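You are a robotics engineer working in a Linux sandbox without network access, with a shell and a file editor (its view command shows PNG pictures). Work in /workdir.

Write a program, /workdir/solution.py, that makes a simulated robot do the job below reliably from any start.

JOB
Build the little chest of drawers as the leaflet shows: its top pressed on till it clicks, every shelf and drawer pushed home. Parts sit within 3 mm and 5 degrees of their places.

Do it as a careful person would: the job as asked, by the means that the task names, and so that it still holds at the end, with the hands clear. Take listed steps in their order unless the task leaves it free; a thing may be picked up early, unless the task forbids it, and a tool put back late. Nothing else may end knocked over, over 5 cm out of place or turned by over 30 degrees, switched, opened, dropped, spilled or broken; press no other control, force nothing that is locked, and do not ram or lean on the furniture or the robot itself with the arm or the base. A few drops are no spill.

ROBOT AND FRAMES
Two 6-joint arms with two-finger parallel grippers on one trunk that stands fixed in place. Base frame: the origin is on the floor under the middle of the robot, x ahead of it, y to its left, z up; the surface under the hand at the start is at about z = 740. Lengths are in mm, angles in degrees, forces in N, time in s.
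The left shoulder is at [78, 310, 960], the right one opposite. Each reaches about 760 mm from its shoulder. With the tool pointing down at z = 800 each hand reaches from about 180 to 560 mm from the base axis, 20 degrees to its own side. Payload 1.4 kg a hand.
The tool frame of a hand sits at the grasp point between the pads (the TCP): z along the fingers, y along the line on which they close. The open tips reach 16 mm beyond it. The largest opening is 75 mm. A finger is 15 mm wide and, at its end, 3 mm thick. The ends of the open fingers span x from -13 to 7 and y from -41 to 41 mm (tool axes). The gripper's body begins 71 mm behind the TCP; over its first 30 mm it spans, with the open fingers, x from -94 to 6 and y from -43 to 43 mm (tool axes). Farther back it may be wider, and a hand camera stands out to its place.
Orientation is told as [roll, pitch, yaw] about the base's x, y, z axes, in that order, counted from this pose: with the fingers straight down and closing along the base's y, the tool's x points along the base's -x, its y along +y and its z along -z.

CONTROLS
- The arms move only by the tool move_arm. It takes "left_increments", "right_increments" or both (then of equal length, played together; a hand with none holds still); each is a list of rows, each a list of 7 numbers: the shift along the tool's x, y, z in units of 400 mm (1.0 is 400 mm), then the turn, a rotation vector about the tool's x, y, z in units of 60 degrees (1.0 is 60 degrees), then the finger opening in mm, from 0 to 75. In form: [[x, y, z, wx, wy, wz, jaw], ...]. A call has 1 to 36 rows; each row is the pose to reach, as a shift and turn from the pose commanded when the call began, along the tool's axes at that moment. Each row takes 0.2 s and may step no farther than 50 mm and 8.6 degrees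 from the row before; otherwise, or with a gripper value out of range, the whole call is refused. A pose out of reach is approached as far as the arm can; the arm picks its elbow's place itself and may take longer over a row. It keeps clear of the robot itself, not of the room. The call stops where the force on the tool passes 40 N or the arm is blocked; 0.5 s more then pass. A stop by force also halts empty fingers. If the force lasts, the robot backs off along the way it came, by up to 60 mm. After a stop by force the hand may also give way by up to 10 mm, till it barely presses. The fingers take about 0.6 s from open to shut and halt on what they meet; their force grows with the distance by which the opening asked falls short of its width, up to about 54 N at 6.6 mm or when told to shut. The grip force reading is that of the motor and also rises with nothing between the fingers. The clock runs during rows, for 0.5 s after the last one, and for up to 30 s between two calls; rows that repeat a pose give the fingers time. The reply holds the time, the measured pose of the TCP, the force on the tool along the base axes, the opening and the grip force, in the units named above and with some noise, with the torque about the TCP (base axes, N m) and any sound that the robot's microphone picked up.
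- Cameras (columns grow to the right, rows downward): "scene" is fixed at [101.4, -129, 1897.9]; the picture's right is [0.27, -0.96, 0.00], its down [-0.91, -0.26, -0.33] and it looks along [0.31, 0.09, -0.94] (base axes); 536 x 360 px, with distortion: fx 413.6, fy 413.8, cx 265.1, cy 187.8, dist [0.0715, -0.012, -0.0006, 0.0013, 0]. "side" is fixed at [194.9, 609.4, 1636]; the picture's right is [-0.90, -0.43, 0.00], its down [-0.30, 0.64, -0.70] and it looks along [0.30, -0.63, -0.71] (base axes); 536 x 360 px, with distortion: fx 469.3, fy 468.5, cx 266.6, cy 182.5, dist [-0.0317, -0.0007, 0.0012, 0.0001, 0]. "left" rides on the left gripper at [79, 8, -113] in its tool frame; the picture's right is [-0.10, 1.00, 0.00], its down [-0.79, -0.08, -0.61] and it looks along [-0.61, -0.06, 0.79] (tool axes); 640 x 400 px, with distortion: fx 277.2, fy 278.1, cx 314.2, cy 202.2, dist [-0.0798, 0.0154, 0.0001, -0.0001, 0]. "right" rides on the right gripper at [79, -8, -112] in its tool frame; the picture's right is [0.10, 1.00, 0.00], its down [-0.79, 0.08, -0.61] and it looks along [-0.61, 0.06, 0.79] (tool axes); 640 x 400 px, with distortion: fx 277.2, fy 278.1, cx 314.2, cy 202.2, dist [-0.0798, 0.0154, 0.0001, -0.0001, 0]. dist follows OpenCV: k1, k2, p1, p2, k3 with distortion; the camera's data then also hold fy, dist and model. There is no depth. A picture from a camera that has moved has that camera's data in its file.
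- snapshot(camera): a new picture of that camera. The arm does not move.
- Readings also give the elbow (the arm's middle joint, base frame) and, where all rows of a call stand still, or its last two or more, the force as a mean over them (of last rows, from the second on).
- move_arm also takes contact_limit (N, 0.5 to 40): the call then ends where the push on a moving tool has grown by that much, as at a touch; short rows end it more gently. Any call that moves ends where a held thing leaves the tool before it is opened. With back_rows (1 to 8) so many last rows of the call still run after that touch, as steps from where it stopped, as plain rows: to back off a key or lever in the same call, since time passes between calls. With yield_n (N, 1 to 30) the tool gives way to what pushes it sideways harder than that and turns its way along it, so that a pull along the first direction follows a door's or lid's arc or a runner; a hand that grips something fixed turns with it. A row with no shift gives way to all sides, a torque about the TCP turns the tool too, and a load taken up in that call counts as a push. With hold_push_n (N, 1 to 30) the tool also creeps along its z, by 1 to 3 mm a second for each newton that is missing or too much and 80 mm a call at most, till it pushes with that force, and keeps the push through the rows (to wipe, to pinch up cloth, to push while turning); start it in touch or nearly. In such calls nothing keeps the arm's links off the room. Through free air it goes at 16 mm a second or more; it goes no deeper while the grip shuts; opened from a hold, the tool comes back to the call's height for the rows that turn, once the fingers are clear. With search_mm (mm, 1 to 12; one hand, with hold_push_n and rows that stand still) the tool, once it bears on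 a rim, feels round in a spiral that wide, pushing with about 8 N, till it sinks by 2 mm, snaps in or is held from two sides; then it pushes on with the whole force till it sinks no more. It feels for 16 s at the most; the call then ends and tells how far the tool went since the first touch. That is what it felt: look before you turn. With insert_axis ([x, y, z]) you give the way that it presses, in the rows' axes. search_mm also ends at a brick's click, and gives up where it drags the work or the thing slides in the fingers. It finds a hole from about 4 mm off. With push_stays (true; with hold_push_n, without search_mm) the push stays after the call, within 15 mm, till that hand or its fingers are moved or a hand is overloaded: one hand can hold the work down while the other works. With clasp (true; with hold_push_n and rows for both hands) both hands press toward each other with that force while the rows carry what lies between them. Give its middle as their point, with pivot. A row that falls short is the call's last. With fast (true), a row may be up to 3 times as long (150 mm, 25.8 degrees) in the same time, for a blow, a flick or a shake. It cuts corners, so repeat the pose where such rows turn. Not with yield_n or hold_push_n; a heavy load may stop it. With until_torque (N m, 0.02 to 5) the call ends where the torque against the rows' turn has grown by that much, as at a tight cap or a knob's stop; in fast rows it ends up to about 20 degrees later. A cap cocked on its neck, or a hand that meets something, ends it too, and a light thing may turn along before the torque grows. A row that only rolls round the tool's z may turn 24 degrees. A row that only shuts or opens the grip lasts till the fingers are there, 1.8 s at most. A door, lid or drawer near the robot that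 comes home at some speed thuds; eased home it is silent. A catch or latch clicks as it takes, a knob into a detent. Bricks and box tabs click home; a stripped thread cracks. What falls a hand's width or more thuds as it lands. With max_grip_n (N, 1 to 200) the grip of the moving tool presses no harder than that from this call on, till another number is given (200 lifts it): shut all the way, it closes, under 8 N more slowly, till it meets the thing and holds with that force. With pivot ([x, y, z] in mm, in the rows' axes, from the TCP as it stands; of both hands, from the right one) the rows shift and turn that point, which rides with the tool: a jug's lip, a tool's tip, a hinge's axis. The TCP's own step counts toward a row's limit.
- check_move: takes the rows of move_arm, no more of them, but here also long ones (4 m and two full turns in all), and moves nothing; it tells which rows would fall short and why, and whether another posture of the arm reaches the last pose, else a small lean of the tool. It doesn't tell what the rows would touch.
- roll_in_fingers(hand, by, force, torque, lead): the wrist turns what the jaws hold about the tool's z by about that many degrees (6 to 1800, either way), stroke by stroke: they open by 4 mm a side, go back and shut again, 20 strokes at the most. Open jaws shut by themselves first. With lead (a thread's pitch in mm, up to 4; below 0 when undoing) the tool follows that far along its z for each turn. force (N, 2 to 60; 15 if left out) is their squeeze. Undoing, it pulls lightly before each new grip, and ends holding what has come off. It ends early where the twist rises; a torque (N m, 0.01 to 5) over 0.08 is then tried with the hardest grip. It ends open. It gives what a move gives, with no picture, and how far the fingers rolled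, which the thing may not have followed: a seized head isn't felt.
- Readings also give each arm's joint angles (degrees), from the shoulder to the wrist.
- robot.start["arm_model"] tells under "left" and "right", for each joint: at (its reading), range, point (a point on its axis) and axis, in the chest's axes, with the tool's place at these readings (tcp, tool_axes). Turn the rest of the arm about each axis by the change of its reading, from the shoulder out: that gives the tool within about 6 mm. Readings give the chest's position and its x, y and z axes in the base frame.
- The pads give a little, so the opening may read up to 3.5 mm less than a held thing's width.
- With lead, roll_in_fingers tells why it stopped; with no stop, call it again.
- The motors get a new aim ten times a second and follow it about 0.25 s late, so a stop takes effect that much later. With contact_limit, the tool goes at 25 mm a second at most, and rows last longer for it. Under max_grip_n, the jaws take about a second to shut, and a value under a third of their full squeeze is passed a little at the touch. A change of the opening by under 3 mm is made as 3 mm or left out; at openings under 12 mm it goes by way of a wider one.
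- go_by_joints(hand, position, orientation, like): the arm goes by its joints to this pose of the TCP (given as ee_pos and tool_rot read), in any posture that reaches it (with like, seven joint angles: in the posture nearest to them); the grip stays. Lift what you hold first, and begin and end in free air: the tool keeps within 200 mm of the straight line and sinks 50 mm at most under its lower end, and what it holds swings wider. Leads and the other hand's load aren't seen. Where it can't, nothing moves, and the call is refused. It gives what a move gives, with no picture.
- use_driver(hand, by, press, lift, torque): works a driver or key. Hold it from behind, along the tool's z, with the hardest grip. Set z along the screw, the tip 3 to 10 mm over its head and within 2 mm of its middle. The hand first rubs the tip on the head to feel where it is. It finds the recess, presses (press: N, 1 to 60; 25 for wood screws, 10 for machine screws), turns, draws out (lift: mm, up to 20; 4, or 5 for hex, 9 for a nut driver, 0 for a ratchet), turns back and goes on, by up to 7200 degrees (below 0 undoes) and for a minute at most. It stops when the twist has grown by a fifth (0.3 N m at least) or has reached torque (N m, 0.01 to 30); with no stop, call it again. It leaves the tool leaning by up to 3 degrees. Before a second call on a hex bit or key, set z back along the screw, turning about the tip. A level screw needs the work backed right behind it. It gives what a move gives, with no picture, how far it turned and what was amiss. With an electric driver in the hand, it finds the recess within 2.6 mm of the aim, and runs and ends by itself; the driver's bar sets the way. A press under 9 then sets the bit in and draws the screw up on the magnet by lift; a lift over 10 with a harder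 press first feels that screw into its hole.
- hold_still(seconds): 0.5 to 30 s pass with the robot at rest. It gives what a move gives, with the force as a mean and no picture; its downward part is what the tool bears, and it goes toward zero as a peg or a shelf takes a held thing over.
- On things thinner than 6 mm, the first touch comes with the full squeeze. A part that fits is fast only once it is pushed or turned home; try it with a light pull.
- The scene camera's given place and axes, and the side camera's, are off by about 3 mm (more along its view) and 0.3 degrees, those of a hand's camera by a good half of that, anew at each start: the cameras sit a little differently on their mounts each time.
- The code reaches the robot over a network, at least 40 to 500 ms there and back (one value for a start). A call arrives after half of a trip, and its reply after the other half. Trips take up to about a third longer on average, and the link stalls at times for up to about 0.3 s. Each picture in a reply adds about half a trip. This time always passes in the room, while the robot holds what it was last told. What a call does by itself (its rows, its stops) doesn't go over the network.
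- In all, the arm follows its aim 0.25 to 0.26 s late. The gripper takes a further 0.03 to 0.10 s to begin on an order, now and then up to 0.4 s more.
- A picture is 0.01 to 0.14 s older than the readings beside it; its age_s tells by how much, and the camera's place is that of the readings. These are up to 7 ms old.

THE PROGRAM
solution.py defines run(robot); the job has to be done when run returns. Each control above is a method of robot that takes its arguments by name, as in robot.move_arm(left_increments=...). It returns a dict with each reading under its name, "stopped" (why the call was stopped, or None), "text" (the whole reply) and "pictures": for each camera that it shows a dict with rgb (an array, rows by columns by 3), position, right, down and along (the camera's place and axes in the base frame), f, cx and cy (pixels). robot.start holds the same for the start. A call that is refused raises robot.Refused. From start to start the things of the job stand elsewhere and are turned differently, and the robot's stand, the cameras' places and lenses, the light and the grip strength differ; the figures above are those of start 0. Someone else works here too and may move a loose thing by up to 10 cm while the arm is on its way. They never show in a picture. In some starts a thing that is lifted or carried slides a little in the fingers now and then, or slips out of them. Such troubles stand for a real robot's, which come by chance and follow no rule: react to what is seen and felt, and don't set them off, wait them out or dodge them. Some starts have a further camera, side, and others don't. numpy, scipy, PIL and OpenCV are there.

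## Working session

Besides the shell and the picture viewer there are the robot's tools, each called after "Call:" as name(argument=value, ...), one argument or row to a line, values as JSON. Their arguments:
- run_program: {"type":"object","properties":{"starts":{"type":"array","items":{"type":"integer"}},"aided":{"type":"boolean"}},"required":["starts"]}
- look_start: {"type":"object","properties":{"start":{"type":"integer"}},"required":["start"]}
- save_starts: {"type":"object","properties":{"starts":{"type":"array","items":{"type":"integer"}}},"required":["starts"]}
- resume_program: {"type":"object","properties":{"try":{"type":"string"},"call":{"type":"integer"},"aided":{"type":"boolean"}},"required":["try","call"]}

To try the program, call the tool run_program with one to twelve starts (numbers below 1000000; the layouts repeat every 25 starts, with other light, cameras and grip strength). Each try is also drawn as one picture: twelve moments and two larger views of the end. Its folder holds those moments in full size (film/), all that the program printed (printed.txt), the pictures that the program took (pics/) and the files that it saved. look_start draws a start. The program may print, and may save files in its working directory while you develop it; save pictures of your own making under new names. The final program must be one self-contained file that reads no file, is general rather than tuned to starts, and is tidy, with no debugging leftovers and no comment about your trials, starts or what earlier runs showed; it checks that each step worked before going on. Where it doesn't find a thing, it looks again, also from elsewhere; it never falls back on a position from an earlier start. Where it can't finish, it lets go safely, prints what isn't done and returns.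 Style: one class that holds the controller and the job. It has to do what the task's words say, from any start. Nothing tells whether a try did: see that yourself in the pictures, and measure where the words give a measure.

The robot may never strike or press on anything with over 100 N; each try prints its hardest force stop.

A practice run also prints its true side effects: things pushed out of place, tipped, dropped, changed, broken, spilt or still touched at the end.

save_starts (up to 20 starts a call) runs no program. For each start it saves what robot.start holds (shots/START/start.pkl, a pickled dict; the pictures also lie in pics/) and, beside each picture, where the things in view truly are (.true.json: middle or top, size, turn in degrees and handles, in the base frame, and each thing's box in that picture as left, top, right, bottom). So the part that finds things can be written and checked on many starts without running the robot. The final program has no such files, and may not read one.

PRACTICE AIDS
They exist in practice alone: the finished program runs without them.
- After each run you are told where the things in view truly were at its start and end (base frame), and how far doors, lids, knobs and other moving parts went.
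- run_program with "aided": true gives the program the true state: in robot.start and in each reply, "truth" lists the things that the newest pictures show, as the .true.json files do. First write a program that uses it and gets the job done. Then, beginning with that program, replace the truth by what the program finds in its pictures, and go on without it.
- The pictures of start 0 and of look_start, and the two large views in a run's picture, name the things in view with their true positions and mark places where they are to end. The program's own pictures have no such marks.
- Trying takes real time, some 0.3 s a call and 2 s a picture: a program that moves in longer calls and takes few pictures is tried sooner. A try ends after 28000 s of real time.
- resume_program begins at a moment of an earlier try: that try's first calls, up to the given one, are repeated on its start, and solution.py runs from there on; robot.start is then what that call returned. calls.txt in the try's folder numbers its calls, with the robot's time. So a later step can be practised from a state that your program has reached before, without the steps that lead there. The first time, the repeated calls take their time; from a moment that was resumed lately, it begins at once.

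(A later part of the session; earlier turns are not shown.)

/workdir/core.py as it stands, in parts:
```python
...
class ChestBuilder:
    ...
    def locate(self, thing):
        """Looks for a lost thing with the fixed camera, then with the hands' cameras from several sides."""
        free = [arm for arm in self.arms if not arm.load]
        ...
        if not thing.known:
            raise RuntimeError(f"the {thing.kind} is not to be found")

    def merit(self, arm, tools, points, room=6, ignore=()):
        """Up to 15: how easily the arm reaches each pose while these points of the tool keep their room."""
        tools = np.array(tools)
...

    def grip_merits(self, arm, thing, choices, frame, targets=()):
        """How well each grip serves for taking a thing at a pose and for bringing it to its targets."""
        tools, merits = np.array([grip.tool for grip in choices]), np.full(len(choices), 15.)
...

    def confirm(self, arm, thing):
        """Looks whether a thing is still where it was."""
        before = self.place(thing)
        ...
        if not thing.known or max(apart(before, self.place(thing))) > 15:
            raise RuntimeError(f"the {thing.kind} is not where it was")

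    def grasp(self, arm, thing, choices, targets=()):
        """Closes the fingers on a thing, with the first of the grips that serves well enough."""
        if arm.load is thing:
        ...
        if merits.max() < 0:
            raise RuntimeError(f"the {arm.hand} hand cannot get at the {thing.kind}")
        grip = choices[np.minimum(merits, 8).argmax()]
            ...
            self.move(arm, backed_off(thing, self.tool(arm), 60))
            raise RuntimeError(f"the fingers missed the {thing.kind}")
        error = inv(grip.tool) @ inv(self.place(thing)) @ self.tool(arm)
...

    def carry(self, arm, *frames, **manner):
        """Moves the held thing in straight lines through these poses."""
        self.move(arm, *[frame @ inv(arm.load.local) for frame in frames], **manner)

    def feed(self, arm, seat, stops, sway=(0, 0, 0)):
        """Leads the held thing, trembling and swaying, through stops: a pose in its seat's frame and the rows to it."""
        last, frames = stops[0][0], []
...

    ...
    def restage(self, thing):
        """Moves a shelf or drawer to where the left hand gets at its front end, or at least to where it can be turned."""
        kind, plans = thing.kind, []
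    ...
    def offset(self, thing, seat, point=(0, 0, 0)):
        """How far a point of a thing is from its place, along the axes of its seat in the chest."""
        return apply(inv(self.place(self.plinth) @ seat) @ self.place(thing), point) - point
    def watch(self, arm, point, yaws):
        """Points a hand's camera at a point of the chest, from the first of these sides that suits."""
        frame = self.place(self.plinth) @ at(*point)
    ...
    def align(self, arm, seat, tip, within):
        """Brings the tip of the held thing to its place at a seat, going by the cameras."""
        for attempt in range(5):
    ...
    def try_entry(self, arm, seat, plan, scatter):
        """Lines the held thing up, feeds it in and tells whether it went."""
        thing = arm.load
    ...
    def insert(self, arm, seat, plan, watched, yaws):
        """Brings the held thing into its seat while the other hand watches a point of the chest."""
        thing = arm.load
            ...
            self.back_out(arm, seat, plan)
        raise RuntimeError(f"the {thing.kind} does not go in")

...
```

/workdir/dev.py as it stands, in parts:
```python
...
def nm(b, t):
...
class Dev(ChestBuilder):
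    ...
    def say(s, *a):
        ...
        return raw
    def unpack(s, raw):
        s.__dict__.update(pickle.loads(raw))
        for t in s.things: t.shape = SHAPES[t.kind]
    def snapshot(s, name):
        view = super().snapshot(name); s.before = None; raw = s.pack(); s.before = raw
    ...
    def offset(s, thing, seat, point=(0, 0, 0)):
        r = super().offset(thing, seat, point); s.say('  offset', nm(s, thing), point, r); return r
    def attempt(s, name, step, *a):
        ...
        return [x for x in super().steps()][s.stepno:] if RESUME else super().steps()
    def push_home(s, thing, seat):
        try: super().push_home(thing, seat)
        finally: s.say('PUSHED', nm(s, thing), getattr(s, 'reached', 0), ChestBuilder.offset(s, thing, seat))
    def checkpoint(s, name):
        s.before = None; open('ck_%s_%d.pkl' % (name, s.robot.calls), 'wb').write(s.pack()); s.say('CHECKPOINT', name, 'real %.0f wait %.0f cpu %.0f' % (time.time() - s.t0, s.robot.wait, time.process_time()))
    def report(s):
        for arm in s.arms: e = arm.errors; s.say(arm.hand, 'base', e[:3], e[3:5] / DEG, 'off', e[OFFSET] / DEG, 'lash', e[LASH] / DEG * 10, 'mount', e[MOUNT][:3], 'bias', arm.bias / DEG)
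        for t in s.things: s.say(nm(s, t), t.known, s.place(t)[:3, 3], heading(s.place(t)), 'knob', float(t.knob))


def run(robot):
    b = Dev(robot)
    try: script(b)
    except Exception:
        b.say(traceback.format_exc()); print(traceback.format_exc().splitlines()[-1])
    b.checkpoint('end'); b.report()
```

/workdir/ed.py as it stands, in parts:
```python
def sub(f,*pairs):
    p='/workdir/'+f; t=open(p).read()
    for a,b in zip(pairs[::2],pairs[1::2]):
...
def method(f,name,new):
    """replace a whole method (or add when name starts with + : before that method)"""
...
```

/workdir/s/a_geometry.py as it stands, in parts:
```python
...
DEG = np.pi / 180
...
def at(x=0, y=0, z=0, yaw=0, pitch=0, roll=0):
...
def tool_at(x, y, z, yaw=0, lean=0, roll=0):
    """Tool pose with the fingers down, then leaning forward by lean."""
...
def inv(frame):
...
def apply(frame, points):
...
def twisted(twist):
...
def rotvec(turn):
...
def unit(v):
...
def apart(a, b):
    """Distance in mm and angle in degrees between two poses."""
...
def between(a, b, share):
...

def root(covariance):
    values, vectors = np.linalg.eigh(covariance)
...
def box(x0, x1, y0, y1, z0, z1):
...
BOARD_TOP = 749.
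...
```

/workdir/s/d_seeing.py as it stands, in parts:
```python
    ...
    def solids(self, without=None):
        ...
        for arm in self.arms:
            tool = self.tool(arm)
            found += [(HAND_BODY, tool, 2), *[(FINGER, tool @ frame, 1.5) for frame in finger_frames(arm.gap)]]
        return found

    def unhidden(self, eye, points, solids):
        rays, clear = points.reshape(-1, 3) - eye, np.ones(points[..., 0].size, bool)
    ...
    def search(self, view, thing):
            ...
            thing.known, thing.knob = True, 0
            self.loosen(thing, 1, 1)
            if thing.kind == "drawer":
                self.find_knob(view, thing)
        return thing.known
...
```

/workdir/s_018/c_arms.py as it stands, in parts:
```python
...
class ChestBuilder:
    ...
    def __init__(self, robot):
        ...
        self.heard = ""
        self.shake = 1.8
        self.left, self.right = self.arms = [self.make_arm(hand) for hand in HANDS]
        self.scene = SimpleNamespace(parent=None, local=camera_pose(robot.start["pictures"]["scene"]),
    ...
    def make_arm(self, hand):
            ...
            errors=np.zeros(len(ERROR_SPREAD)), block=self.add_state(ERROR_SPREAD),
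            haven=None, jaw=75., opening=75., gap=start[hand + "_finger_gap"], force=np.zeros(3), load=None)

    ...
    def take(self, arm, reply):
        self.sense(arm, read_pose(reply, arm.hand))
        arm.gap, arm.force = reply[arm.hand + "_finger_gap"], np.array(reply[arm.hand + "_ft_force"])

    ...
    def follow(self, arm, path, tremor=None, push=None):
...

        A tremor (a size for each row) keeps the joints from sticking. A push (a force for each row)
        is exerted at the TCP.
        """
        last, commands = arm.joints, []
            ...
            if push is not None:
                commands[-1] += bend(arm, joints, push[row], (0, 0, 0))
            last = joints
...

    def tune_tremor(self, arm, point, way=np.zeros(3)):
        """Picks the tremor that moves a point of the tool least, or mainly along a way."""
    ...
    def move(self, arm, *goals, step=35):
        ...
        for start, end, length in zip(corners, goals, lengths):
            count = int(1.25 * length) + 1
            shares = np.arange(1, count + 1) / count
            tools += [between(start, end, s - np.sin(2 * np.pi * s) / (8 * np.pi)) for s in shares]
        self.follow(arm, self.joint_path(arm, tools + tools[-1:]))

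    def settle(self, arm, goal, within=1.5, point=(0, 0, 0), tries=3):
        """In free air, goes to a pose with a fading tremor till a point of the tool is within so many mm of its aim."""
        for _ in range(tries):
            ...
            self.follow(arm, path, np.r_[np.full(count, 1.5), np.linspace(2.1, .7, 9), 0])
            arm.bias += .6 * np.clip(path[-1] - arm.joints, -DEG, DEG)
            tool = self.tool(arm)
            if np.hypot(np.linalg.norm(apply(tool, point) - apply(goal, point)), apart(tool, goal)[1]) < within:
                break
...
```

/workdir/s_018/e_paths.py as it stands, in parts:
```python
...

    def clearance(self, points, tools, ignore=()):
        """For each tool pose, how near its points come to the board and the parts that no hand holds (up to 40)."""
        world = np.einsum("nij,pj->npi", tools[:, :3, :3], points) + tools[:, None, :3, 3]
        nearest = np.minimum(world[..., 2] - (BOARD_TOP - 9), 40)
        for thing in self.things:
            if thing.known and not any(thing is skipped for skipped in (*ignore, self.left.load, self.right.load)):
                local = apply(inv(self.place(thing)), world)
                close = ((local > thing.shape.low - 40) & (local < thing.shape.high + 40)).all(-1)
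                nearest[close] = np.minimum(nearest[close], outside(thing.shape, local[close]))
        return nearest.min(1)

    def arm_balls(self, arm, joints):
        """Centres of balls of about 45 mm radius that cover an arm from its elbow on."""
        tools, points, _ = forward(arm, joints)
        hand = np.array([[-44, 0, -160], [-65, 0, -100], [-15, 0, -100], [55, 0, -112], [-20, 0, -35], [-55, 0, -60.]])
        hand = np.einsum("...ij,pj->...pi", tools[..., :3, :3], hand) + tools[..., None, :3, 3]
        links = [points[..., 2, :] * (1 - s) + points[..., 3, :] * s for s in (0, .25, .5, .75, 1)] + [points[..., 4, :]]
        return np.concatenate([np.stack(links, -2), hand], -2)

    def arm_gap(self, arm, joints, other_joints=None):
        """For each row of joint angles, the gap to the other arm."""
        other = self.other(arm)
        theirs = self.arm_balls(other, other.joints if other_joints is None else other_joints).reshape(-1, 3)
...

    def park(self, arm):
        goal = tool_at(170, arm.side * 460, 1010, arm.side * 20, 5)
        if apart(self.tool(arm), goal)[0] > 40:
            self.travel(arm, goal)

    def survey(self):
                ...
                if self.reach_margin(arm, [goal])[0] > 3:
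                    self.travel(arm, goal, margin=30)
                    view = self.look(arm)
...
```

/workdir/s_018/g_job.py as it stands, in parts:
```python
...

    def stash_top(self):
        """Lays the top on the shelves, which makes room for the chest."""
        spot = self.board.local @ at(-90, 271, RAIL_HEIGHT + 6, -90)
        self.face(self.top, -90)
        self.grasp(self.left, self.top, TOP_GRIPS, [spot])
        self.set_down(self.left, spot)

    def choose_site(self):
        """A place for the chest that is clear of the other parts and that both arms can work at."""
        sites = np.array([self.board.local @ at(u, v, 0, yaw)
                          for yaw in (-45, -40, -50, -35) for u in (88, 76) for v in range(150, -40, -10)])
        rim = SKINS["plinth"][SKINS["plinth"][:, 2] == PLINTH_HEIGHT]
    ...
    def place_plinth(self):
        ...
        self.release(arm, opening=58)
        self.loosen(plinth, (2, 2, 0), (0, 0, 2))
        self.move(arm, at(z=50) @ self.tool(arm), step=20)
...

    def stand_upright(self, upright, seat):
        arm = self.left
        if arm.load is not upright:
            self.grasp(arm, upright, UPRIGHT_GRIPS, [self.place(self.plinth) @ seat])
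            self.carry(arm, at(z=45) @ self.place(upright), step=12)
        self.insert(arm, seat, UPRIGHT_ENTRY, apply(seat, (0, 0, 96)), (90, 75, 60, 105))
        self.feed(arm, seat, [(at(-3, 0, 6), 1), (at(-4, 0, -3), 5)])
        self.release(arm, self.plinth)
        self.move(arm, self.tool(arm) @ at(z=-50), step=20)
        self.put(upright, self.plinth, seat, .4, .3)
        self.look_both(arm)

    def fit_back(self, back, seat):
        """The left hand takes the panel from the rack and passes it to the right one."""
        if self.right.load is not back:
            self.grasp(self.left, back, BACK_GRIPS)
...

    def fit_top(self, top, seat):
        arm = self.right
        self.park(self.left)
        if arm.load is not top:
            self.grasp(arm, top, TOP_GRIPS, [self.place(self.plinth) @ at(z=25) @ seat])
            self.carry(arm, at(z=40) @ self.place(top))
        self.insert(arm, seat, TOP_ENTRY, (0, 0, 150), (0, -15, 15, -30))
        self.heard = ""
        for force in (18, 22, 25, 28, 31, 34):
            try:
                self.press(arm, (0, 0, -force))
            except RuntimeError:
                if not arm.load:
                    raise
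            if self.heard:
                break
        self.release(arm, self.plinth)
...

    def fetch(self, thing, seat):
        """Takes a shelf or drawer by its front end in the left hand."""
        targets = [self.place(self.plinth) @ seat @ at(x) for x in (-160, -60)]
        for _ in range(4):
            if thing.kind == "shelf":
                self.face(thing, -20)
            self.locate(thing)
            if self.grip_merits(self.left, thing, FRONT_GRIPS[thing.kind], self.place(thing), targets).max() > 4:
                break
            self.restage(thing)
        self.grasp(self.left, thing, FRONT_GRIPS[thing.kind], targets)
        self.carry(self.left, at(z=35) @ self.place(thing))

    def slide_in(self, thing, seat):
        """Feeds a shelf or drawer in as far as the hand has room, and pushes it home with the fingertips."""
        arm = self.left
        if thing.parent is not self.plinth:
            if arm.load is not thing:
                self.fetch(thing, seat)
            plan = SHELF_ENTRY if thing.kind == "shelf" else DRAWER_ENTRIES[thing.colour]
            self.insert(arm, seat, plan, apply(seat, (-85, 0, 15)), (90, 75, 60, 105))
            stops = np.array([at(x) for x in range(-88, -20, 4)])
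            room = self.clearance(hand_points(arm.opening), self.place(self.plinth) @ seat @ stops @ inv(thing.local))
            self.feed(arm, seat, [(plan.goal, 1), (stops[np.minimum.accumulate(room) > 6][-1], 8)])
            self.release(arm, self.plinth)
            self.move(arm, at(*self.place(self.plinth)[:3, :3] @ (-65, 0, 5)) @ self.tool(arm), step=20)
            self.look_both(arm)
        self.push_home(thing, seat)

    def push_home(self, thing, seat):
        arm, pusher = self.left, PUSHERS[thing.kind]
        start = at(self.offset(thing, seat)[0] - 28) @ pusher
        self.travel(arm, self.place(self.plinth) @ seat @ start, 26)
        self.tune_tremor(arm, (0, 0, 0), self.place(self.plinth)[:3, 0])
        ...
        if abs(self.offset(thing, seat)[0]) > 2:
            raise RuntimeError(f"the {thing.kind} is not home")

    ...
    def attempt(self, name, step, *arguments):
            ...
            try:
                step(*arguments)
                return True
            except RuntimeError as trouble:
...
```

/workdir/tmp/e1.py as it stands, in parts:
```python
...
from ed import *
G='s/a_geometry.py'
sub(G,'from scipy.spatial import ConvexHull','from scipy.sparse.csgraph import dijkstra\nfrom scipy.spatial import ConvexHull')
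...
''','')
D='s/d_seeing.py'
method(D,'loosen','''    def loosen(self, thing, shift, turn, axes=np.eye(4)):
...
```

```bash
cd /workdir && cat > tmp/e2.py <<'E'
import sys; sys.path.insert(0,'/workdir')
from ed import *
sub('s/d_seeing.py','''            self.loosen(thing, 1, 1)
            if thing.kind == "drawer":''','''            self.loosen(thing, 1, 1)
            self.let_move(thing, 2, 2)
            if thing.kind == "drawer":''')
E_='s/e_paths.py'
method(E_,'clearance','''    def clearance(self, points, tools, ignore=()):
        """For each tool pose, how near its points come to the room and the parts that no hand holds (up to 40)."""
        world = np.einsum("nij,pj->npi", tools[:, :3, :3], points) + tools[:, None, :3, 3]
        nearest = np.minimum(world[..., 2] - (BOARD_TOP - 9), 40)
        skipped = [*ignore, self.left.load, self.right.load]
        solids = [(thing.shape, self.place(thing)) for thing in self.things
                  if thing.known and not any(thing is other for other in skipped)]
        for shape, frame in solids + [(SURROUNDINGS, self.board.local)] * self.board.known:
            local = apply(inv(frame), world)
            close = ((local > shape.low - 40) & (local < shape.high + 40)).all(-1)
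            nearest[close] = np.minimum(nearest[close], outside(shape, local[close]))
        return nearest.min(1)
''')
method(E_,'arm_balls','''    def arm_balls(self, arm, joints):
        """Centres of balls of about 45 mm radius that cover an arm from its elbow on, and its load."""
        tools, points, _ = forward(arm, joints)
        hand = np.array([[-44, 0, -160], [-65, 0, -100], [-15, 0, -100], [55, 0, -112], [-20, 0, -35], [-55, 0, -60.]])
        if arm.load:
            corners = apply(arm.load.local, box(*np.c_[arm.load.shape.low, arm.load.shape.high].ravel()))
            hand = np.vstack([hand, (corners + load_middle(arm)) / 2])
        hand = np.einsum("...ij,pj->...pi", tools[..., :3, :3], hand) + tools[..., None, :3, 3]
        links = [points[..., 2, :] * (1 - s) + points[..., 3, :] * s for s in (0, .25, .5, .75, 1)] + [points[..., 4, :]]
        return np.concatenate([np.stack(links, -2), hand], -2)
''')
method(E_,'arm_gap','''    def arm_gap(self, arm, joints):
        """For each row of joint angles, the gap to the other arm."""
        theirs = self.arm_balls(self.other(arm), self.other(arm).joints)
        return np.linalg.norm(self.arm_balls(arm, joints)[:, :, None] - theirs, axis=-1).min((1, 2)) - 90
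''')
method(E_,'raised','''    def raised(self, arm, tool, rise):
        """The pose lifted, and drawn toward the shoulder as far as it must be to stay in reach."""
        inward = unit(arm.lines[0, :2, 0] - tool[:2, 3])
        options = [at(*way * inward, rise) @ tool @ at(pitch=-lean) for lean in (0, 15) for way in range(0, 200, 20)]
        return options[np.argmax(np.minimum(self.reach_margin(arm, options), 2))]

    def freedom(self, arm, joints, points):
        """For each row of joint angles, the tool's place and its room to all that it might hit."""
        tools = base_error(arm) @ forward(arm, joints + joint_errors(arm, joints[len(joints) // 2]))[0]
        robot = np.minimum(self.arm_gap(arm, joints), body_gap(arm, joints) + 15)
        return tools[:, :3, 3], np.minimum(self.clearance(points, tools), robot)

    def route(self, arm, goal, points):
        """The corners of a short free way through joint space, from a road map that is checked as needed."""
        lifted = [self.raised(arm, tool, rise) for tool in (self.tool(arm), goal) for rise in (30, 70, 120, 180, 250)]
        nodes = np.vstack([arm.joints, self.solve(arm, [goal])[0], self.solve(arm, lifted)[0]])
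        detours = nodes[0] + self.random.random((150, 1)) * (nodes[1] - nodes[0])
        detours = np.clip(detours + self.random.normal((0, -20, 0, 0, 0, 0), 20, (150, 6)) * DEG, *arm.limits * .97)
        places, free = self.freedom(arm, detours, points)
        nodes = np.vstack([nodes, detours[(free > 35) & (places[:, 2] < 1150) & (places[:, 0] > 170)][:40]])
        ends, end_rooms = map(np.concatenate, zip(*[self.freedom(arm, nodes[k:k + 1], points) for k in (0, 1)]))
        lengths = np.linalg.norm((nodes[:, None] - nodes) * (1, 1, 1, .6, .6, .4), axis=2) + .1
        rooms = np.full(lengths.shape, np.inf)
        for margin in (25, 14, 6):
            while True:
                before = dijkstra(lengths * (rooms >= margin), indices=0, return_predecessors=True)[1]
                chain = [1]
                while chain[0] > 0:
                    chain.insert(0, before[chain[0]])
                if chain[0] < 0:
                    break
                unchecked = [(a, b) for a, b in zip(chain, chain[1:]) if rooms[a, b] == np.inf]
                if not unchecked:
                    return nodes[chain]
                a, b = unchecked[0]
                places, free = self.freedom(arm, np.linspace(nodes[a], nodes[b], int(lengths[a, b] * 30) + 2), points)
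                needed = (end_rooms - 3 + .08 * np.linalg.norm(places[:, None] - ends, axis=2)).min(1)
                rooms[a, b] = rooms[b, a] = np.where(free < needed, free, 40).min()
        raise RuntimeError(f"the {arm.hand} arm finds no free way")
''')
method(E_,'travel','''    def travel(self, arm, goal, jaw=None):
        """Goes by the joints to a pose, around whatever is in the way."""
        if self.reach_margin(arm, [goal])[0] < -5:
            raise RuntimeError(f"a pose is out of the {arm.hand} arm's reach")
        points = self.moving_points(arm, max(arm.gap, jaw or 0))
        corners, path = self.route(arm, goal, points), []
        for a, b in zip(corners, corners[1:]):
            path += [a + (b - a) * share for share in eased(int(np.abs(b - a).max() / (4.5 * DEG)) + 1)]
        arm.jaw, arm.haven = arm.jaw if jaw is None else float(jaw), None
        self.follow(arm, path + path[-1:])
        if apart(self.tool(arm), goal)[0] > 30:
            raise RuntimeError(f"something holds the {arm.hand} arm up")
        arm.haven = goal
        if not arm.in_step and self.clearance(points, self.tool(arm)[None])[0] > 35:
            self.get_in_step(arm)
''')
method(E_,'park','''    def park(self, arm):
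        goal = tool_at(170, arm.side * 460, 1010, arm.side * 20, 5)
        if not arm.load and apart(self.tool(arm), goal)[0] > 40:
            self.travel(arm, goal)
''')
sub(E_,'self.travel(arm, goal, margin=30)','self.travel(arm, goal)')
sub('s/a_geometry.py','''def root(''','''def eased(count):
    """Shares of a way, for rows that start and end gently."""
    shares = np.arange(1, count + 1) / count
    return shares - np.sin(2 * np.pi * shares) / (8 * np.pi)


def root(''')
C='s/c_arms.py'
sub(C,'''            count = int(1.25 * length) + 1
            shares = np.arange(1, count + 1) / count
            tools += [between(start, end, s - np.sin(2 * np.pi * s) / (8 * np.pi)) for s in shares]
''','''            tools += [between(start, end, share) for share in eased(int(1.25 * length) + 1)]
''','''            arm.bias += .6 * np.clip(path[-1] - arm.joints, -DEG, DEG)
            tool = self.tool(arm)
''','''            tool = self.tool(arm)
            if apart(tool, goal)[0] > 18:
                raise RuntimeError(f"something holds the {arm.hand} arm up")
            arm.bias += .6 * np.clip(path[-1] - arm.joints, -DEG, DEG)
''','''        A tremor (a size for each row) keeps the joints from sticking. A push (a force for each row)
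        is exerted at the TCP.
''','''        A tremor (a size for each row) keeps the joints from sticking. A push (a force for each row)
        is exerted at the point that the hand works with.
''','bend(arm, joints, push[row], (0, 0, 0))','bend(arm, joints, push[row], arm.focus)','''        self.shake = 1.8
''','','haven=None, jaw','haven=None, focus=np.zeros(3), jaw',', force=np.zeros(3), load',', load',
'''        arm.gap, arm.force = reply[arm.hand + "_finger_gap"], np.array(reply[arm.hand + "_ft_force"])''','''        arm.gap = reply[arm.hand + "_finger_gap"]''')
method(C,'tune_tremor','''    def work_with(self, arm, point, way=np.zeros(3)):
        """Sets the point of the tool that works, and picks the tremor that moves it least, or mainly along a way."""
        tool, points, axes = forward(arm, arm.joints)
        swings = TREMORS @ np.cross(axes, apply(tool, point) - points)
        arm.focus, arm.tremor = point, TREMORS[np.linalg.norm(swings - .7 * np.outer(swings @ way, way), axis=1).argmin()]
''')
sub(C,'def settle(self, arm, goal, within=1.5, point=(0, 0, 0), tries=3):','def settle(self, arm, goal, within, tries):',
'till a point of the tool is within','till the working point is within','apply(tool, point) - apply(goal, point)','apply(tool, arm.focus) - apply(goal, arm.focus)')
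E
python tmp/e2.py && cat > s/f_hands.py <<'E'

    # ------------------------------------------------------------ taking and leaving

    def locate(self, thing):
        """Looks for a lost thing with the fixed camera, then with the hands' cameras from several sides."""
        free = [arm for arm in self.arms if not arm.load]
        if not thing.known:
            for arm in free:
                self.park(arm)
            view = self.snapshot("scene")
            self.fit(view, self.tracked())
            self.search_all(view)
        for arm in free[::-1]:
            for spot in TOURS[arm.hand]:
                goal = self.board.local @ tool_at(*spot)
                if not thing.known and self.merit(arm, [goal], self.moving_points(arm), 40)[0] > 8:
                    self.park(self.other(arm))
                    self.travel(arm, goal)
                    self.search_all(self.look(arm))
        if not thing.known:
            raise RuntimeError(f"the {thing.kind} is not to be found")

    def merit(self, arm, tools, points, room=6, ignore=()):
        """Up to 15: how easily the arm reaches each pose while these points of the tool keep their room."""
        tools = np.array(tools)
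        return np.minimum(np.minimum(self.reach_margin(arm, tools), 15),
                          15 * self.clearance(points, tools, ignore) / room)

    def grip_merits(self, arm, thing, choices, frame, targets=()):
        """How well each grip serves for taking a thing at a pose and for bringing it to its targets."""
        tools, merits = np.array([grip.tool for grip in choices]), np.full(len(choices), 15.)
        for opening in {grip.opening for grip in choices}:
            these = np.array([grip.opening == opening for grip in choices])
            for way in (0, 45):
                merits[these] = np.minimum(merits[these], self.merit(arm, backed_off(thing, frame @ tools[these], way),
                                                                     hand_points(opening), 6, [thing, self.board]))
        for target in targets:
            merits = np.minimum(merits, self.reach_margin(arm, target @ tools))
        return merits

    def confirm(self, arm, thing):
        """Looks whether a thing is still where it was."""
        before = self.place(thing)
        self.look(arm)
        if not thing.known or max(apart(before, self.place(thing))) > 15:
            raise RuntimeError(f"the {thing.kind} is not where it was")

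    def grasp(self, arm, thing, choices, targets=()):
        """Closes the fingers on a thing, with the first of the grips that serves well enough."""
        if arm.load is thing:
            return
        self.locate(thing)
        merits = self.grip_merits(arm, thing, choices, self.place(thing), targets)
        if merits.max() < 0:
            raise RuntimeError(f"the {arm.hand} hand cannot get at the {thing.kind}")
        grip = choices[np.minimum(merits, 8).argmax()]
        self.park(self.other(arm))
        self.travel(arm, backed_off(thing, self.place(thing) @ grip.tool, 60), grip.opening)
        self.confirm(arm, thing)
        self.work_with(arm, np.zeros(3))
        self.settle(arm, backed_off(thing, self.place(thing) @ grip.tool, 32), 2.5, 1)
        self.confirm(arm, thing)
        self.settle(arm, self.place(thing) @ grip.tool, 1.8, 2)
        self.set_jaw(arm, 0, 6)
        if abs(arm.gap + 1 - grip.width) > 3.5 or arm.gap < 1.2:
            self.set_jaw(arm, grip.opening)
            self.let_move(thing, 3, 3)
            raise RuntimeError(f"the fingers missed the {thing.kind}")
        error = inv(grip.tool) @ inv(self.place(thing)) @ self.tool(arm)
        squared = twisted(np.r_[error[:3, 3], rotvec(error[:3, :3])] * (1, 0, 1, 0, 1, 0))
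        self.put(thing, arm, inv(grip.tool @ squared), .8, .7)
        self.let_move(thing, 1, 1)
        arm.load, arm.opening = thing, grip.opening

    def carry(self, arm, *frames, **manner):
        """Moves the held thing in straight lines through these poses."""
        self.move(arm, *[frame @ inv(arm.load.local) for frame in frames], **manner)

    def release(self, arm, parent=None, opening=None):
        thing = arm.load
        arm.load, arm.lead = None, np.zeros(6)
        self.put(thing, parent, inv(self.place(parent)) @ self.place(thing), 1.5, 1.5)
        self.follow(arm, [arm.joints] * 2, (0, 0))
        self.set_jaw(arm, opening or arm.opening)

    def set_down(self, arm, frame):
        thing = arm.load
        self.carry(arm, at(z=40) @ self.place(thing))
        self.travel(arm, at(z=25) @ frame @ inv(thing.local))
        self.look(arm)
        self.work_with(arm, np.zeros(3))
        self.settle(arm, at(z=6) @ frame @ inv(thing.local), 2.5, 2)
        self.carry(arm, at(z=-3) @ frame, step=5)
        self.release(arm)
        self.move(arm, at(z=50) @ self.tool(arm), step=20)
        self.look(arm)

    def free_stages(self, thing):
        """The free places for gripping a thing anew, and their worth: most where the left hand gets at its front."""
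        stages = self.board.local @ np.array(STAGES.get(thing.kind, [])).reshape(-1, 4, 4)
        stages = stages[self.clearance(SKINS[thing.kind], stages, [thing, self.board]) > 8]
        return stages, [1 if self.grip_merits(self.left, thing, FRONT_GRIPS[thing.kind], stage).max() > 6 else .3
                        for stage in stages]

    def lay_aside(self, arm):
        """Sets the held thing down on the best stage in reach, or else on any free part of the board."""
        thing = arm.load
        stages, worths = self.free_stages(thing)
        frames = np.concatenate([stages, self.board.local @ np.array(SPARE_PLACES) @ at(z=-thing.shape.low[2])])
        merits = np.minimum(self.merit(arm, at(z=15) @ frames @ inv(thing.local), hand_points(arm.opening), 6, [self.board]), 10)
        merits[self.clearance(SKINS[thing.kind], frames, [self.board]) < 8] = -1
        merits *= np.r_[worths, np.full(len(SPARE_PLACES), .1)]
        if merits.max() <= 0:
            raise RuntimeError(f"there is no room to lay the {thing.kind} down")
        self.park(self.other(arm))
        self.set_down(arm, frames[merits.argmax()])

    def restage(self, thing):
        """Moves a shelf or drawer to where the left hand gets at its front end, or at least to where it can be turned."""
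        choices, plans = MOVING_GRIPS[thing.kind], []
        tools = np.array([grip.tool for grip in choices])
        taking = [self.grip_merits(arm, thing, choices, self.place(thing)) for arm in self.arms]
        for stage, worth in zip(*self.free_stages(thing)):
            for arm, merits in zip(self.arms, taking):
                merit = np.minimum(merits, self.reach_margin(arm, at(z=15) @ stage @ tools)).max()
                plans.append((min(merit, 10) * worth, arm, stage))
        if not plans:
            raise RuntimeError(f"there is no room to lay the {thing.kind} down")
        _, arm, stage = max(plans, key=lambda plan: plan[0])
        self.grasp(arm, thing, choices, [at(z=15) @ stage])
        self.lay_aside(arm)

    # ------------------------------------------------------------ fitting

    def chest(self):
        if not self.plinth.known:
            raise RuntimeError("the chest is not where it was")
        return self.plinth.local

    def offset(self, thing, seat, point=(0, 0, 0)):
        """How far a point of a thing is from its place, along the axes of its seat in the chest."""
        return apply(inv(self.chest() @ seat) @ self.place(thing), point) - point

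    def watch(self, arm, point, yaws):
        """Points a hand's camera at a point of the chest, from the first of these sides that suits."""
        views = np.array([self.chest() @ tool_at(*point, yaw, lean) @ at(*-(EYE + distance * GAZE))
                          for yaw in yaws for lean in (42, 32, 22) for distance in (290, 350)])
        merits = np.minimum(self.merit(arm, views, hand_points(75), 30), self.arm_gap(arm, self.solve(arm, views)[0]) / 3)
        if merits.max() > 3:
            self.travel(arm, views[np.minimum(merits, 8).argmax()], 75)
            self.look(arm)

    def look_both(self, arm, thing):
        """Looks with both hands, and gives the share of a thing's edges that fit."""
        marks = []
        for looker in (arm, self.other(arm)):
            self.look(looker)
            marks.append((thing.shown, thing.shown * thing.support))
        shown, fitting = np.sum(marks, 0)
        return fitting / max(shown, 1)

    def feed(self, arm, seat, stops, sway=(0, 0, 0), force=(0, 0, 0)):
        """Leads the held thing, trembling and swaying, through stops: a pose in its seat's frame and the rows to it."""
        last, frames = stops[0][0], []
        for stop, rows in stops:
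            frames += [between(last, stop, k / rows) for k in range(1, rows + 1)]
            last = stop
        waves = np.sin(np.outer(np.arange(len(frames)), 2 * np.pi / np.array([5, 7, 5]))) * sway
        frames = [at(*wave) @ frame for wave, frame in zip(waves, frames)] + frames[-1:] * 3
        path = self.joint_path(arm, self.chest() @ seat @ np.array(frames) @ inv(arm.load.local))
        self.follow(arm, path, np.r_[np.full(len(waves), 2.1), 1.4, .9, 0],
                    np.outer(np.r_[np.linspace(0, 1, len(waves)), 1, .5, 0], force))
        self.let_move(arm.load, .7, 1)
        self.let_move(self.plinth, .7, .4)

    def align(self, arm, seat, tip, within):
        """Brings the tip of the held thing to its place at a seat, going by the cameras."""
        for attempt in range(5):
            self.settle(arm, self.chest() @ seat @ inv(arm.load.local), np.min(within), 2 if attempt else 1)
            self.look_both(arm, arm.load)
            if np.linalg.norm(self.offset(arm.load, seat, tip) / within) < 1:
                break

    def try_entry(self, arm, seat, plan, scatter):
        """Lines the held thing up, feeds it in and tells whether it went."""
        aim = seat @ at(*np.cross(plan.way, self.random.normal(0, scatter, 3)))
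        self.align(arm, aim @ plan.stops[0][0], plan.tips[0], plan.within)
        self.feed(arm, aim, plan.stops, plan.sway)
        self.look_both(arm, arm.load)
        return (np.abs(self.offset(arm.load, seat @ plan.goal, plan.tips)) < plan.fits).all()

    def insert(self, arm, seat, plan, watched, yaws):
        """Brings the held thing into its seat while the other hand watches a point of the chest."""
        thing = arm.load
        self.park(self.other(arm))
        self.travel(arm, self.chest() @ seat @ at(*-22 * plan.way) @ plan.stops[0][0] @ inv(thing.local))
        self.look(arm)
        self.watch(self.other(arm), watched, yaws)
        self.work_with(arm, apply(thing.local, plan.tips[0]), self.chest()[:3, :3] @ plan.way)
        for attempt in range(6):
            if self.try_entry(arm, seat, plan, min(.3 * attempt, 1)):
                return
            self.feed(arm, seat, [(plan.stops[-1][0], 1), (at(*plan.way * (plan.way @ plan.stops[0][0][:3, 3] - 3)), 8)])
        raise RuntimeError(f"the {thing.kind} does not go in")

    def verify(self, arm, thing, seat, tolerance):
        """Looks whether a part that was let go sits in its place."""
        self.loosen(thing, (0, 0, 2), 0)
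        support = self.look_both(arm, thing)
        if support < .3:
            self.put(thing, None, self.place(thing), 3, 3)
            support = self.look_both(arm, thing)
        if support < .3 or (np.abs(self.offset(thing, seat, thing.shape.corners)) > tolerance).any():
            raise RuntimeError(f"the {thing.kind} does not sit in its place")
        self.put(thing, self.plinth, seat, .4, .3)

    def press(self, arm, force):
        """Builds up a force where the hand stands, and eases it off again. The arm's guard may end this early."""
        shares = np.r_[np.linspace(0, 1, int(np.linalg.norm(force) / 3) + 3), 1, 1]
        try:
            self.follow(arm, [arm.joints] * len(shares), np.ones(len(shares)), np.outer(shares, force))
            self.follow(arm, [arm.joints] * len(shares), np.zeros(len(shares)), np.outer(shares[::-1], force))
        except RuntimeError:
            if not arm.load:
                raise

    def touched_depth(self, arm, thing, seat):
        """Where a shelf or drawer is if the fingertips touch its front, counted from its seat."""
        edge = apply(inv(self.chest() @ seat) @ self.tool(arm), FINGER_EDGE)
        return edge[(edge[:, 2] > 0) & (edge[:, 2] < thing.shape.high[2]), 0].max(initial=-200) + thing.shape.high[0]

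    def push_home(self, thing, seat):
        """Pushes with the fingertips in short strokes: in one long stroke the part may jam and shove the chest."""
        arm, pusher, depth = self.left, PUSHERS[thing.kind], self.offset(thing, seat)[0]
        self.travel(arm, self.chest() @ seat @ at(depth - 28) @ pusher, 32)
        self.work_with(arm, np.zeros(3), self.chest()[:3, 0])
        self.look(arm)
        depth, at_stop = self.offset(thing, seat)[0], 0
        for _ in range(20):
            self.settle(arm, self.chest() @ seat @ at(depth - 7) @ pusher, 2.5, 2)
            self.move(arm, self.chest() @ seat @ at(min(depth + 14, 6), 0, 1.5) @ pusher, step=4)
            self.put(thing, self.plinth, seat @ at(max(depth, self.touched_depth(arm, thing, seat))), (1.5, .6, .6), .5)
            self.let_move(self.plinth, 1, .5)
            self.look(self.right)
            depth = max(depth, self.touched_depth(arm, thing, seat))
            at_stop += depth > -2
            if depth > 0 or at_stop > 2:
                break
        self.put(thing, self.plinth, seat @ at(min(depth, 0)), (1, .5, .4), .3)
        self.move(arm, self.chest() @ seat @ at(min(depth, 0) - 45) @ pusher, step=20)
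        self.look_both(arm, thing)
        if self.offset(thing, seat)[0] < -2:
            raise RuntimeError(f"the {thing.kind} is not home")
E
cat > tmp/e3.py <<'E'
import sys; sys.path.insert(0,'/workdir')
from ed import *
J='s/g_job.py'
t=open(J).read()
if not t.startswith('\n'): open(J,'w').write('\n'+t)
method(J,'stash_top','''    def stash_top(self):
        """Lays the top on the shelves, where both hands reach it. That makes room for the chest."""
        spots = [self.board.local @ at(-90, v, RAIL_HEIGHT + 6, -90) for v in (271, 228, 185, 160)]
        merits = [min(8, *[self.grip_merits(arm, self.top, TOP_GRIPS, spot).max() for arm in self.arms]) for spot in spots]
        spot = spots[np.argmax(merits)]
        self.face(self.top, -90)
        self.grasp(self.left, self.top, TOP_GRIPS, [spot])
        self.set_down(self.left, spot)
''')
sub(J,'for u in (88, 76) for v','for u in (64, 76, 86) for v','self.loosen(plinth, (2, 2, 0), (0, 0, 2))','self.let_move(plinth, 2, 2)')
method(J,'stand_upright','''    def stand_upright(self, upright, seat):
        arm = self.left
        if arm.load is not upright:
            self.grasp(arm, upright, UPRIGHT_GRIPS, [self.chest() @ seat])
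            self.carry(arm, at(z=45) @ self.place(upright), step=12)
        self.insert(arm, seat, UPRIGHT_ENTRY, apply(seat, (0, 0, 96)), (90, 75, 60, 105))
        for force in (2, 3, 4, 5):
            self.feed(arm, seat, [(at(-1, 0, 6), 1), (at(), 4), (at(), 6)], (1, 1, 0), (0, 0, -force))
            self.look_both(arm, upright)
            if self.offset(upright, seat)[2] < 4:
                break
        self.release(arm, self.plinth)
        self.move(arm, self.tool(arm) @ at(z=-50), step=20)
        self.verify(arm, upright, seat, (5, 5, 3))
''')
method(J,'fit_back','''    def pass_back_over(self, back, target):
        """The left hand takes the panel from the rack and passes it to the right one."""
        if self.left.load is not back:
            self.grasp(self.left, back, BACK_GRIPS)
            self.carry(self.left, at(z=45) @ self.place(back), step=12)
        self.park(self.right)
        self.travel(self.left, at(330, 0, 870) @ inv(back.local))
        self.look(self.left)
        self.grasp(self.right, back, BACK_SECOND_GRIPS, [target])
        self.left.load = None
        self.set_jaw(self.left, 40)
        self.move(self.left, self.tool(self.left) @ at(z=-70))
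        self.look(self.left)

    def fit_back(self, back, seat):
        arm, above = self.right, self.chest() @ at(z=140) @ seat
        if back.parent is self.plinth:
            self.grasp(arm, back, BACK_SECOND_GRIPS, [above])
            self.carry(arm, above, step=12)
        elif arm.load is not back:
            self.pass_back_over(back, above)
        self.insert(arm, seat, BACK_ENTRY, (61, 0, 160), (0, -15, 15, -30))
        self.feed(arm, seat, [(BACK_ENTRY.goal, 1), (at(z=16), 14)])
        self.release(arm, self.plinth, 22)
        self.move(arm, self.tool(arm) @ at(z=-50), step=20)
        self.put(back, self.plinth, seat @ at(z=3), (1, 1, 6), .7)
        self.verify(arm, back, seat, (5, 5, 8))
''')
method(J,'fit_top','''    def fit_top(self, top, seat):
        arm = self.right
        if arm.load is not top:
            self.grasp(arm, top, TOP_GRIPS, [self.chest() @ at(z=25) @ seat])
            self.carry(arm, at(z=40) @ self.place(top))
        self.insert(arm, seat, TOP_ENTRY, (0, 0, 150), (0, -15, 15, -30))
        self.heard = ""
        for force in range(18, 40, 3):
            if "snap" not in self.heard:
                self.press(arm, (0, 0, -force))
        if "snap" not in self.heard:
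            raise RuntimeError("the top does not click")
        self.release(arm, self.plinth)
        self.move(arm, self.tool(arm) @ at(z=-50), step=20)
        self.verify(arm, top, seat, (4, 4, 3))
''')
method(J,'fetch','''    def fetch(self, thing, seat):
        """Takes a shelf or drawer by its front end in the left hand."""
        targets = [self.chest() @ seat @ at(x) for x in (-160, -60)]
        for arm in self.arms:
            if arm.load:
                self.lay_aside(arm)
        for _ in range(4):
            if thing.kind == "shelf":
                self.face(thing, -20)
            self.locate(thing)
            if self.grip_merits(self.left, thing, FRONT_GRIPS[thing.kind], self.place(thing), targets).max() > 4:
                break
            self.restage(thing)
        self.grasp(self.left, thing, FRONT_GRIPS[thing.kind], targets)
        self.carry(self.left, at(z=35) @ self.place(thing))
''')
method(J,'slide_in','''    def slide_in(self, thing, seat):
        """Feeds a shelf or drawer in as far as the hand has room, and pushes it home."""
        arm = self.left
        if thing.parent is not self.plinth:
            self.fetch(thing, seat)
            plan = SHELF_ENTRY if thing.kind == "shelf" else DRAWER_ENTRIES[thing.colour]
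            self.insert(arm, seat, plan, apply(seat, (-85, 0, 15)), (90, 75, 60, 105))
            stops = np.array([at(x) for x in range(-88, -20, 4)])
            room = self.clearance(hand_points(arm.opening), self.chest() @ seat @ stops @ inv(thing.local))
            self.feed(arm, seat, [(plan.goal, 1), (stops[max((np.minimum.accumulate(room) > 6).sum() - 1, 0)], 8)])
            self.release(arm, self.plinth)
            self.move(arm, at(*self.chest()[:3, :3] @ (-65, 0, 5)) @ self.tool(arm), step=20)
            if self.look_both(arm, thing) < .3 or np.abs(self.offset(thing, seat, plan.tips)[0, 1:]).max() > 4:
                self.put(thing, None, self.place(thing), 3, 3)
                self.look_both(arm, thing)
                raise RuntimeError(f"the {thing.kind} did not stay in")
        else:
            self.watch(self.right, apply(seat, (-85, 0, 15)), (90, 75, 60, 105))
        self.push_home(thing, seat)
''')
method(J,'push_home','')
sub(J,'''            try:
                step(*arguments)''','''            try:
                if self.board.known:
                    self.locate(self.plinth)
                step(*arguments)''')
E
python tmp/e3.py; python - <<'E'
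import sys; sys.path.insert(0,'/workdir')
from ed import *
sub('dev.py',"""    def push_home(s, thing, seat):
        try: super().push_home(thing, seat)
        finally: s.say('PUSHED', nm(s, thing), getattr(s, 'reached', 0), ChestBuilder.offset(s, thing, seat))
""","""    def push_home(s, thing, seat):
        n = s.robot.calls; c = s.plinth.local
        try: super().push_home(thing, seat)
        finally: s.say('PUSHED', nm(s, thing), s.robot.calls - n, (inv(s.plinth.local @ seat) @ s.place(thing))[:3, 3], 'chest moved %.1f %.1f' % apart(c, s.plinth.local))
    def touched_depth(s, arm, thing, seat):
        r = super().touched_depth(arm, thing, seat); s.say('  touch %.1f' % r, (inv(s.plinth.local @ seat) @ s.tool(arm) @ inv(PUSHERS[thing.kind]))[:3, 3], 'seen %.1f' % (inv(seat) @ thing.local)[0, 3]); return r
    def look_both(s, arm, thing):
        r = super().look_both(arm, thing); s.say('  support', nm(s, thing), float(r)); return r
    def route(s, arm, goal, points):
        t = time.process_time(); r = super().route(arm, goal, points); s.say('route', arm.hand[0], len(r), goal[:3, 3], '%.1fs' % (time.process_time() - t)); return r
    def try_entry(s, arm, seat, plan, scatter):
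        t = arm.load; n = s.robot.calls; ok = super().try_entry(arm, seat, plan, scatter)
        rot = rotvec((inv(s.place(s.plinth) @ seat) @ s.place(t))[:3, :3]) / DEG
        s.say('TRIAL', {'drawer': 'D' + str(t.colour)[0], 'top': 'T', 'back': 'B', 'shelf': 'S'}.get(t.kind, 'U'), 0, int(ok), s.robot.calls - n, np.zeros(3), ChestBuilder.offset(s, t, seat @ plan.goal, plan.tips[0]), rot)
        return ok
""","s.say('  offset', nm(s, thing), point, r)","s.say('  offset', nm(s, thing), r if r.size < 7 else np.abs(r).max(0))",
"    def unpack(s, raw):\n        s.__dict__.update(pickle.loads(raw))\n","    def unpack(s, raw):\n        s.__dict__.update(pickle.loads(raw))\n        for a in s.arms: a.focus = getattr(a, 'focus', np.zeros(3))\n")
E
printf 'def script(b):\n    b.build()\n' > x.py; ./build.sh dev.py x.py; cat tmp/t_plan2.py | head -50
```

```text
from off import *
W=pickle.load(open('tmp/worlds.pkl','rb'))
def world(n):
    b,T,_=W[n]; b=pickle.loads(pickle.dumps(b))
    for t in b.things: t.shape=SHAPES[t.kind]
    sh=[x for x in T if 'shelf' in x['name']]; top=max(sh,key=lambda x:x['centre'][1])['centre']
    b.board.local=at(top[0]+90,top[1]-400,749)
    for k,s in enumerate(b.shelves): b.put(s,None,b.board.local@at(-90,142+86*k,9),1,1)
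    b.put(b.plinth,None,b.board.local@at(65,-10),1,1); b.top.known=False
    D=[x for x in T if 'screw drawer' in x['name']]; U=[]
    for x in D:
        if not any(np.linalg.norm(np.subtract(x['centre'],u['centre']))<5 for u in U): U.append(x)
    assert len(U)==6,(n,len(U))
    for d in b.drawers:
        x=[u for u in U if d.colour in u['name']][0]; U.remove(x)
        b.put(d,None,at(*x['centre'][:2],749,x['yaw']+90)@at(8),1,1)
    return b
def assemble(b):
    b.put(b.plinth,None,b.choose_site(),1,1)
    for u,y in zip(b.uprights,(-66,0,66)): b.put(u,b.plinth,at(0,y,24),1,1)
    b.put(b.back,b.plinth,at(61.6,0,24),1,1); b.put(b.top,b.plinth,at(z=154.6),1,1)
class Stop(Exception): pass
if __name__=='__main__':
  for n in map(int,sys.argv[1:]):
    b=world(n); assemble(b); C=b.plinth.local; t0=time.time()
    wm=[min(b.reach_margin(a,C@np.array(WORK_POSES[a.hand]))) for a in b.arms]
    o='%d b%s site %s %d work %s sh'%(n,b.board.local[:2,3].astype(int),C[:2,3].astype(int),round(heading(C)),np.round(wm).astype(int))
    def grasp(arm,thing,ch,targets=()):
        m=b.grip_merits(arm,thing,ch,b.place(thing),targets); b.k=np.minimum(m,8).argmax(); raise Stop
    b.grasp=grasp
    for t in b.shelves+b.drawers:
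        o+=' '
        for _ in range(4):
            m=b.grip_merits(b.left,t,FRONT_GRIPS[t.kind],b.place(t)).max()
            if m>4: o+='D'; break
            try: b.restage(t)
            except Stop: o+='%s%d/%d'%(b.plan[1].hand[0],b.plan[0],b.k); t.local=b.plan[2]
        t.known=False
        if t is b.shelves[-1]: o+=' |'
    print(o,'%.0fs'%(time.time()-t0),flush=True)
```

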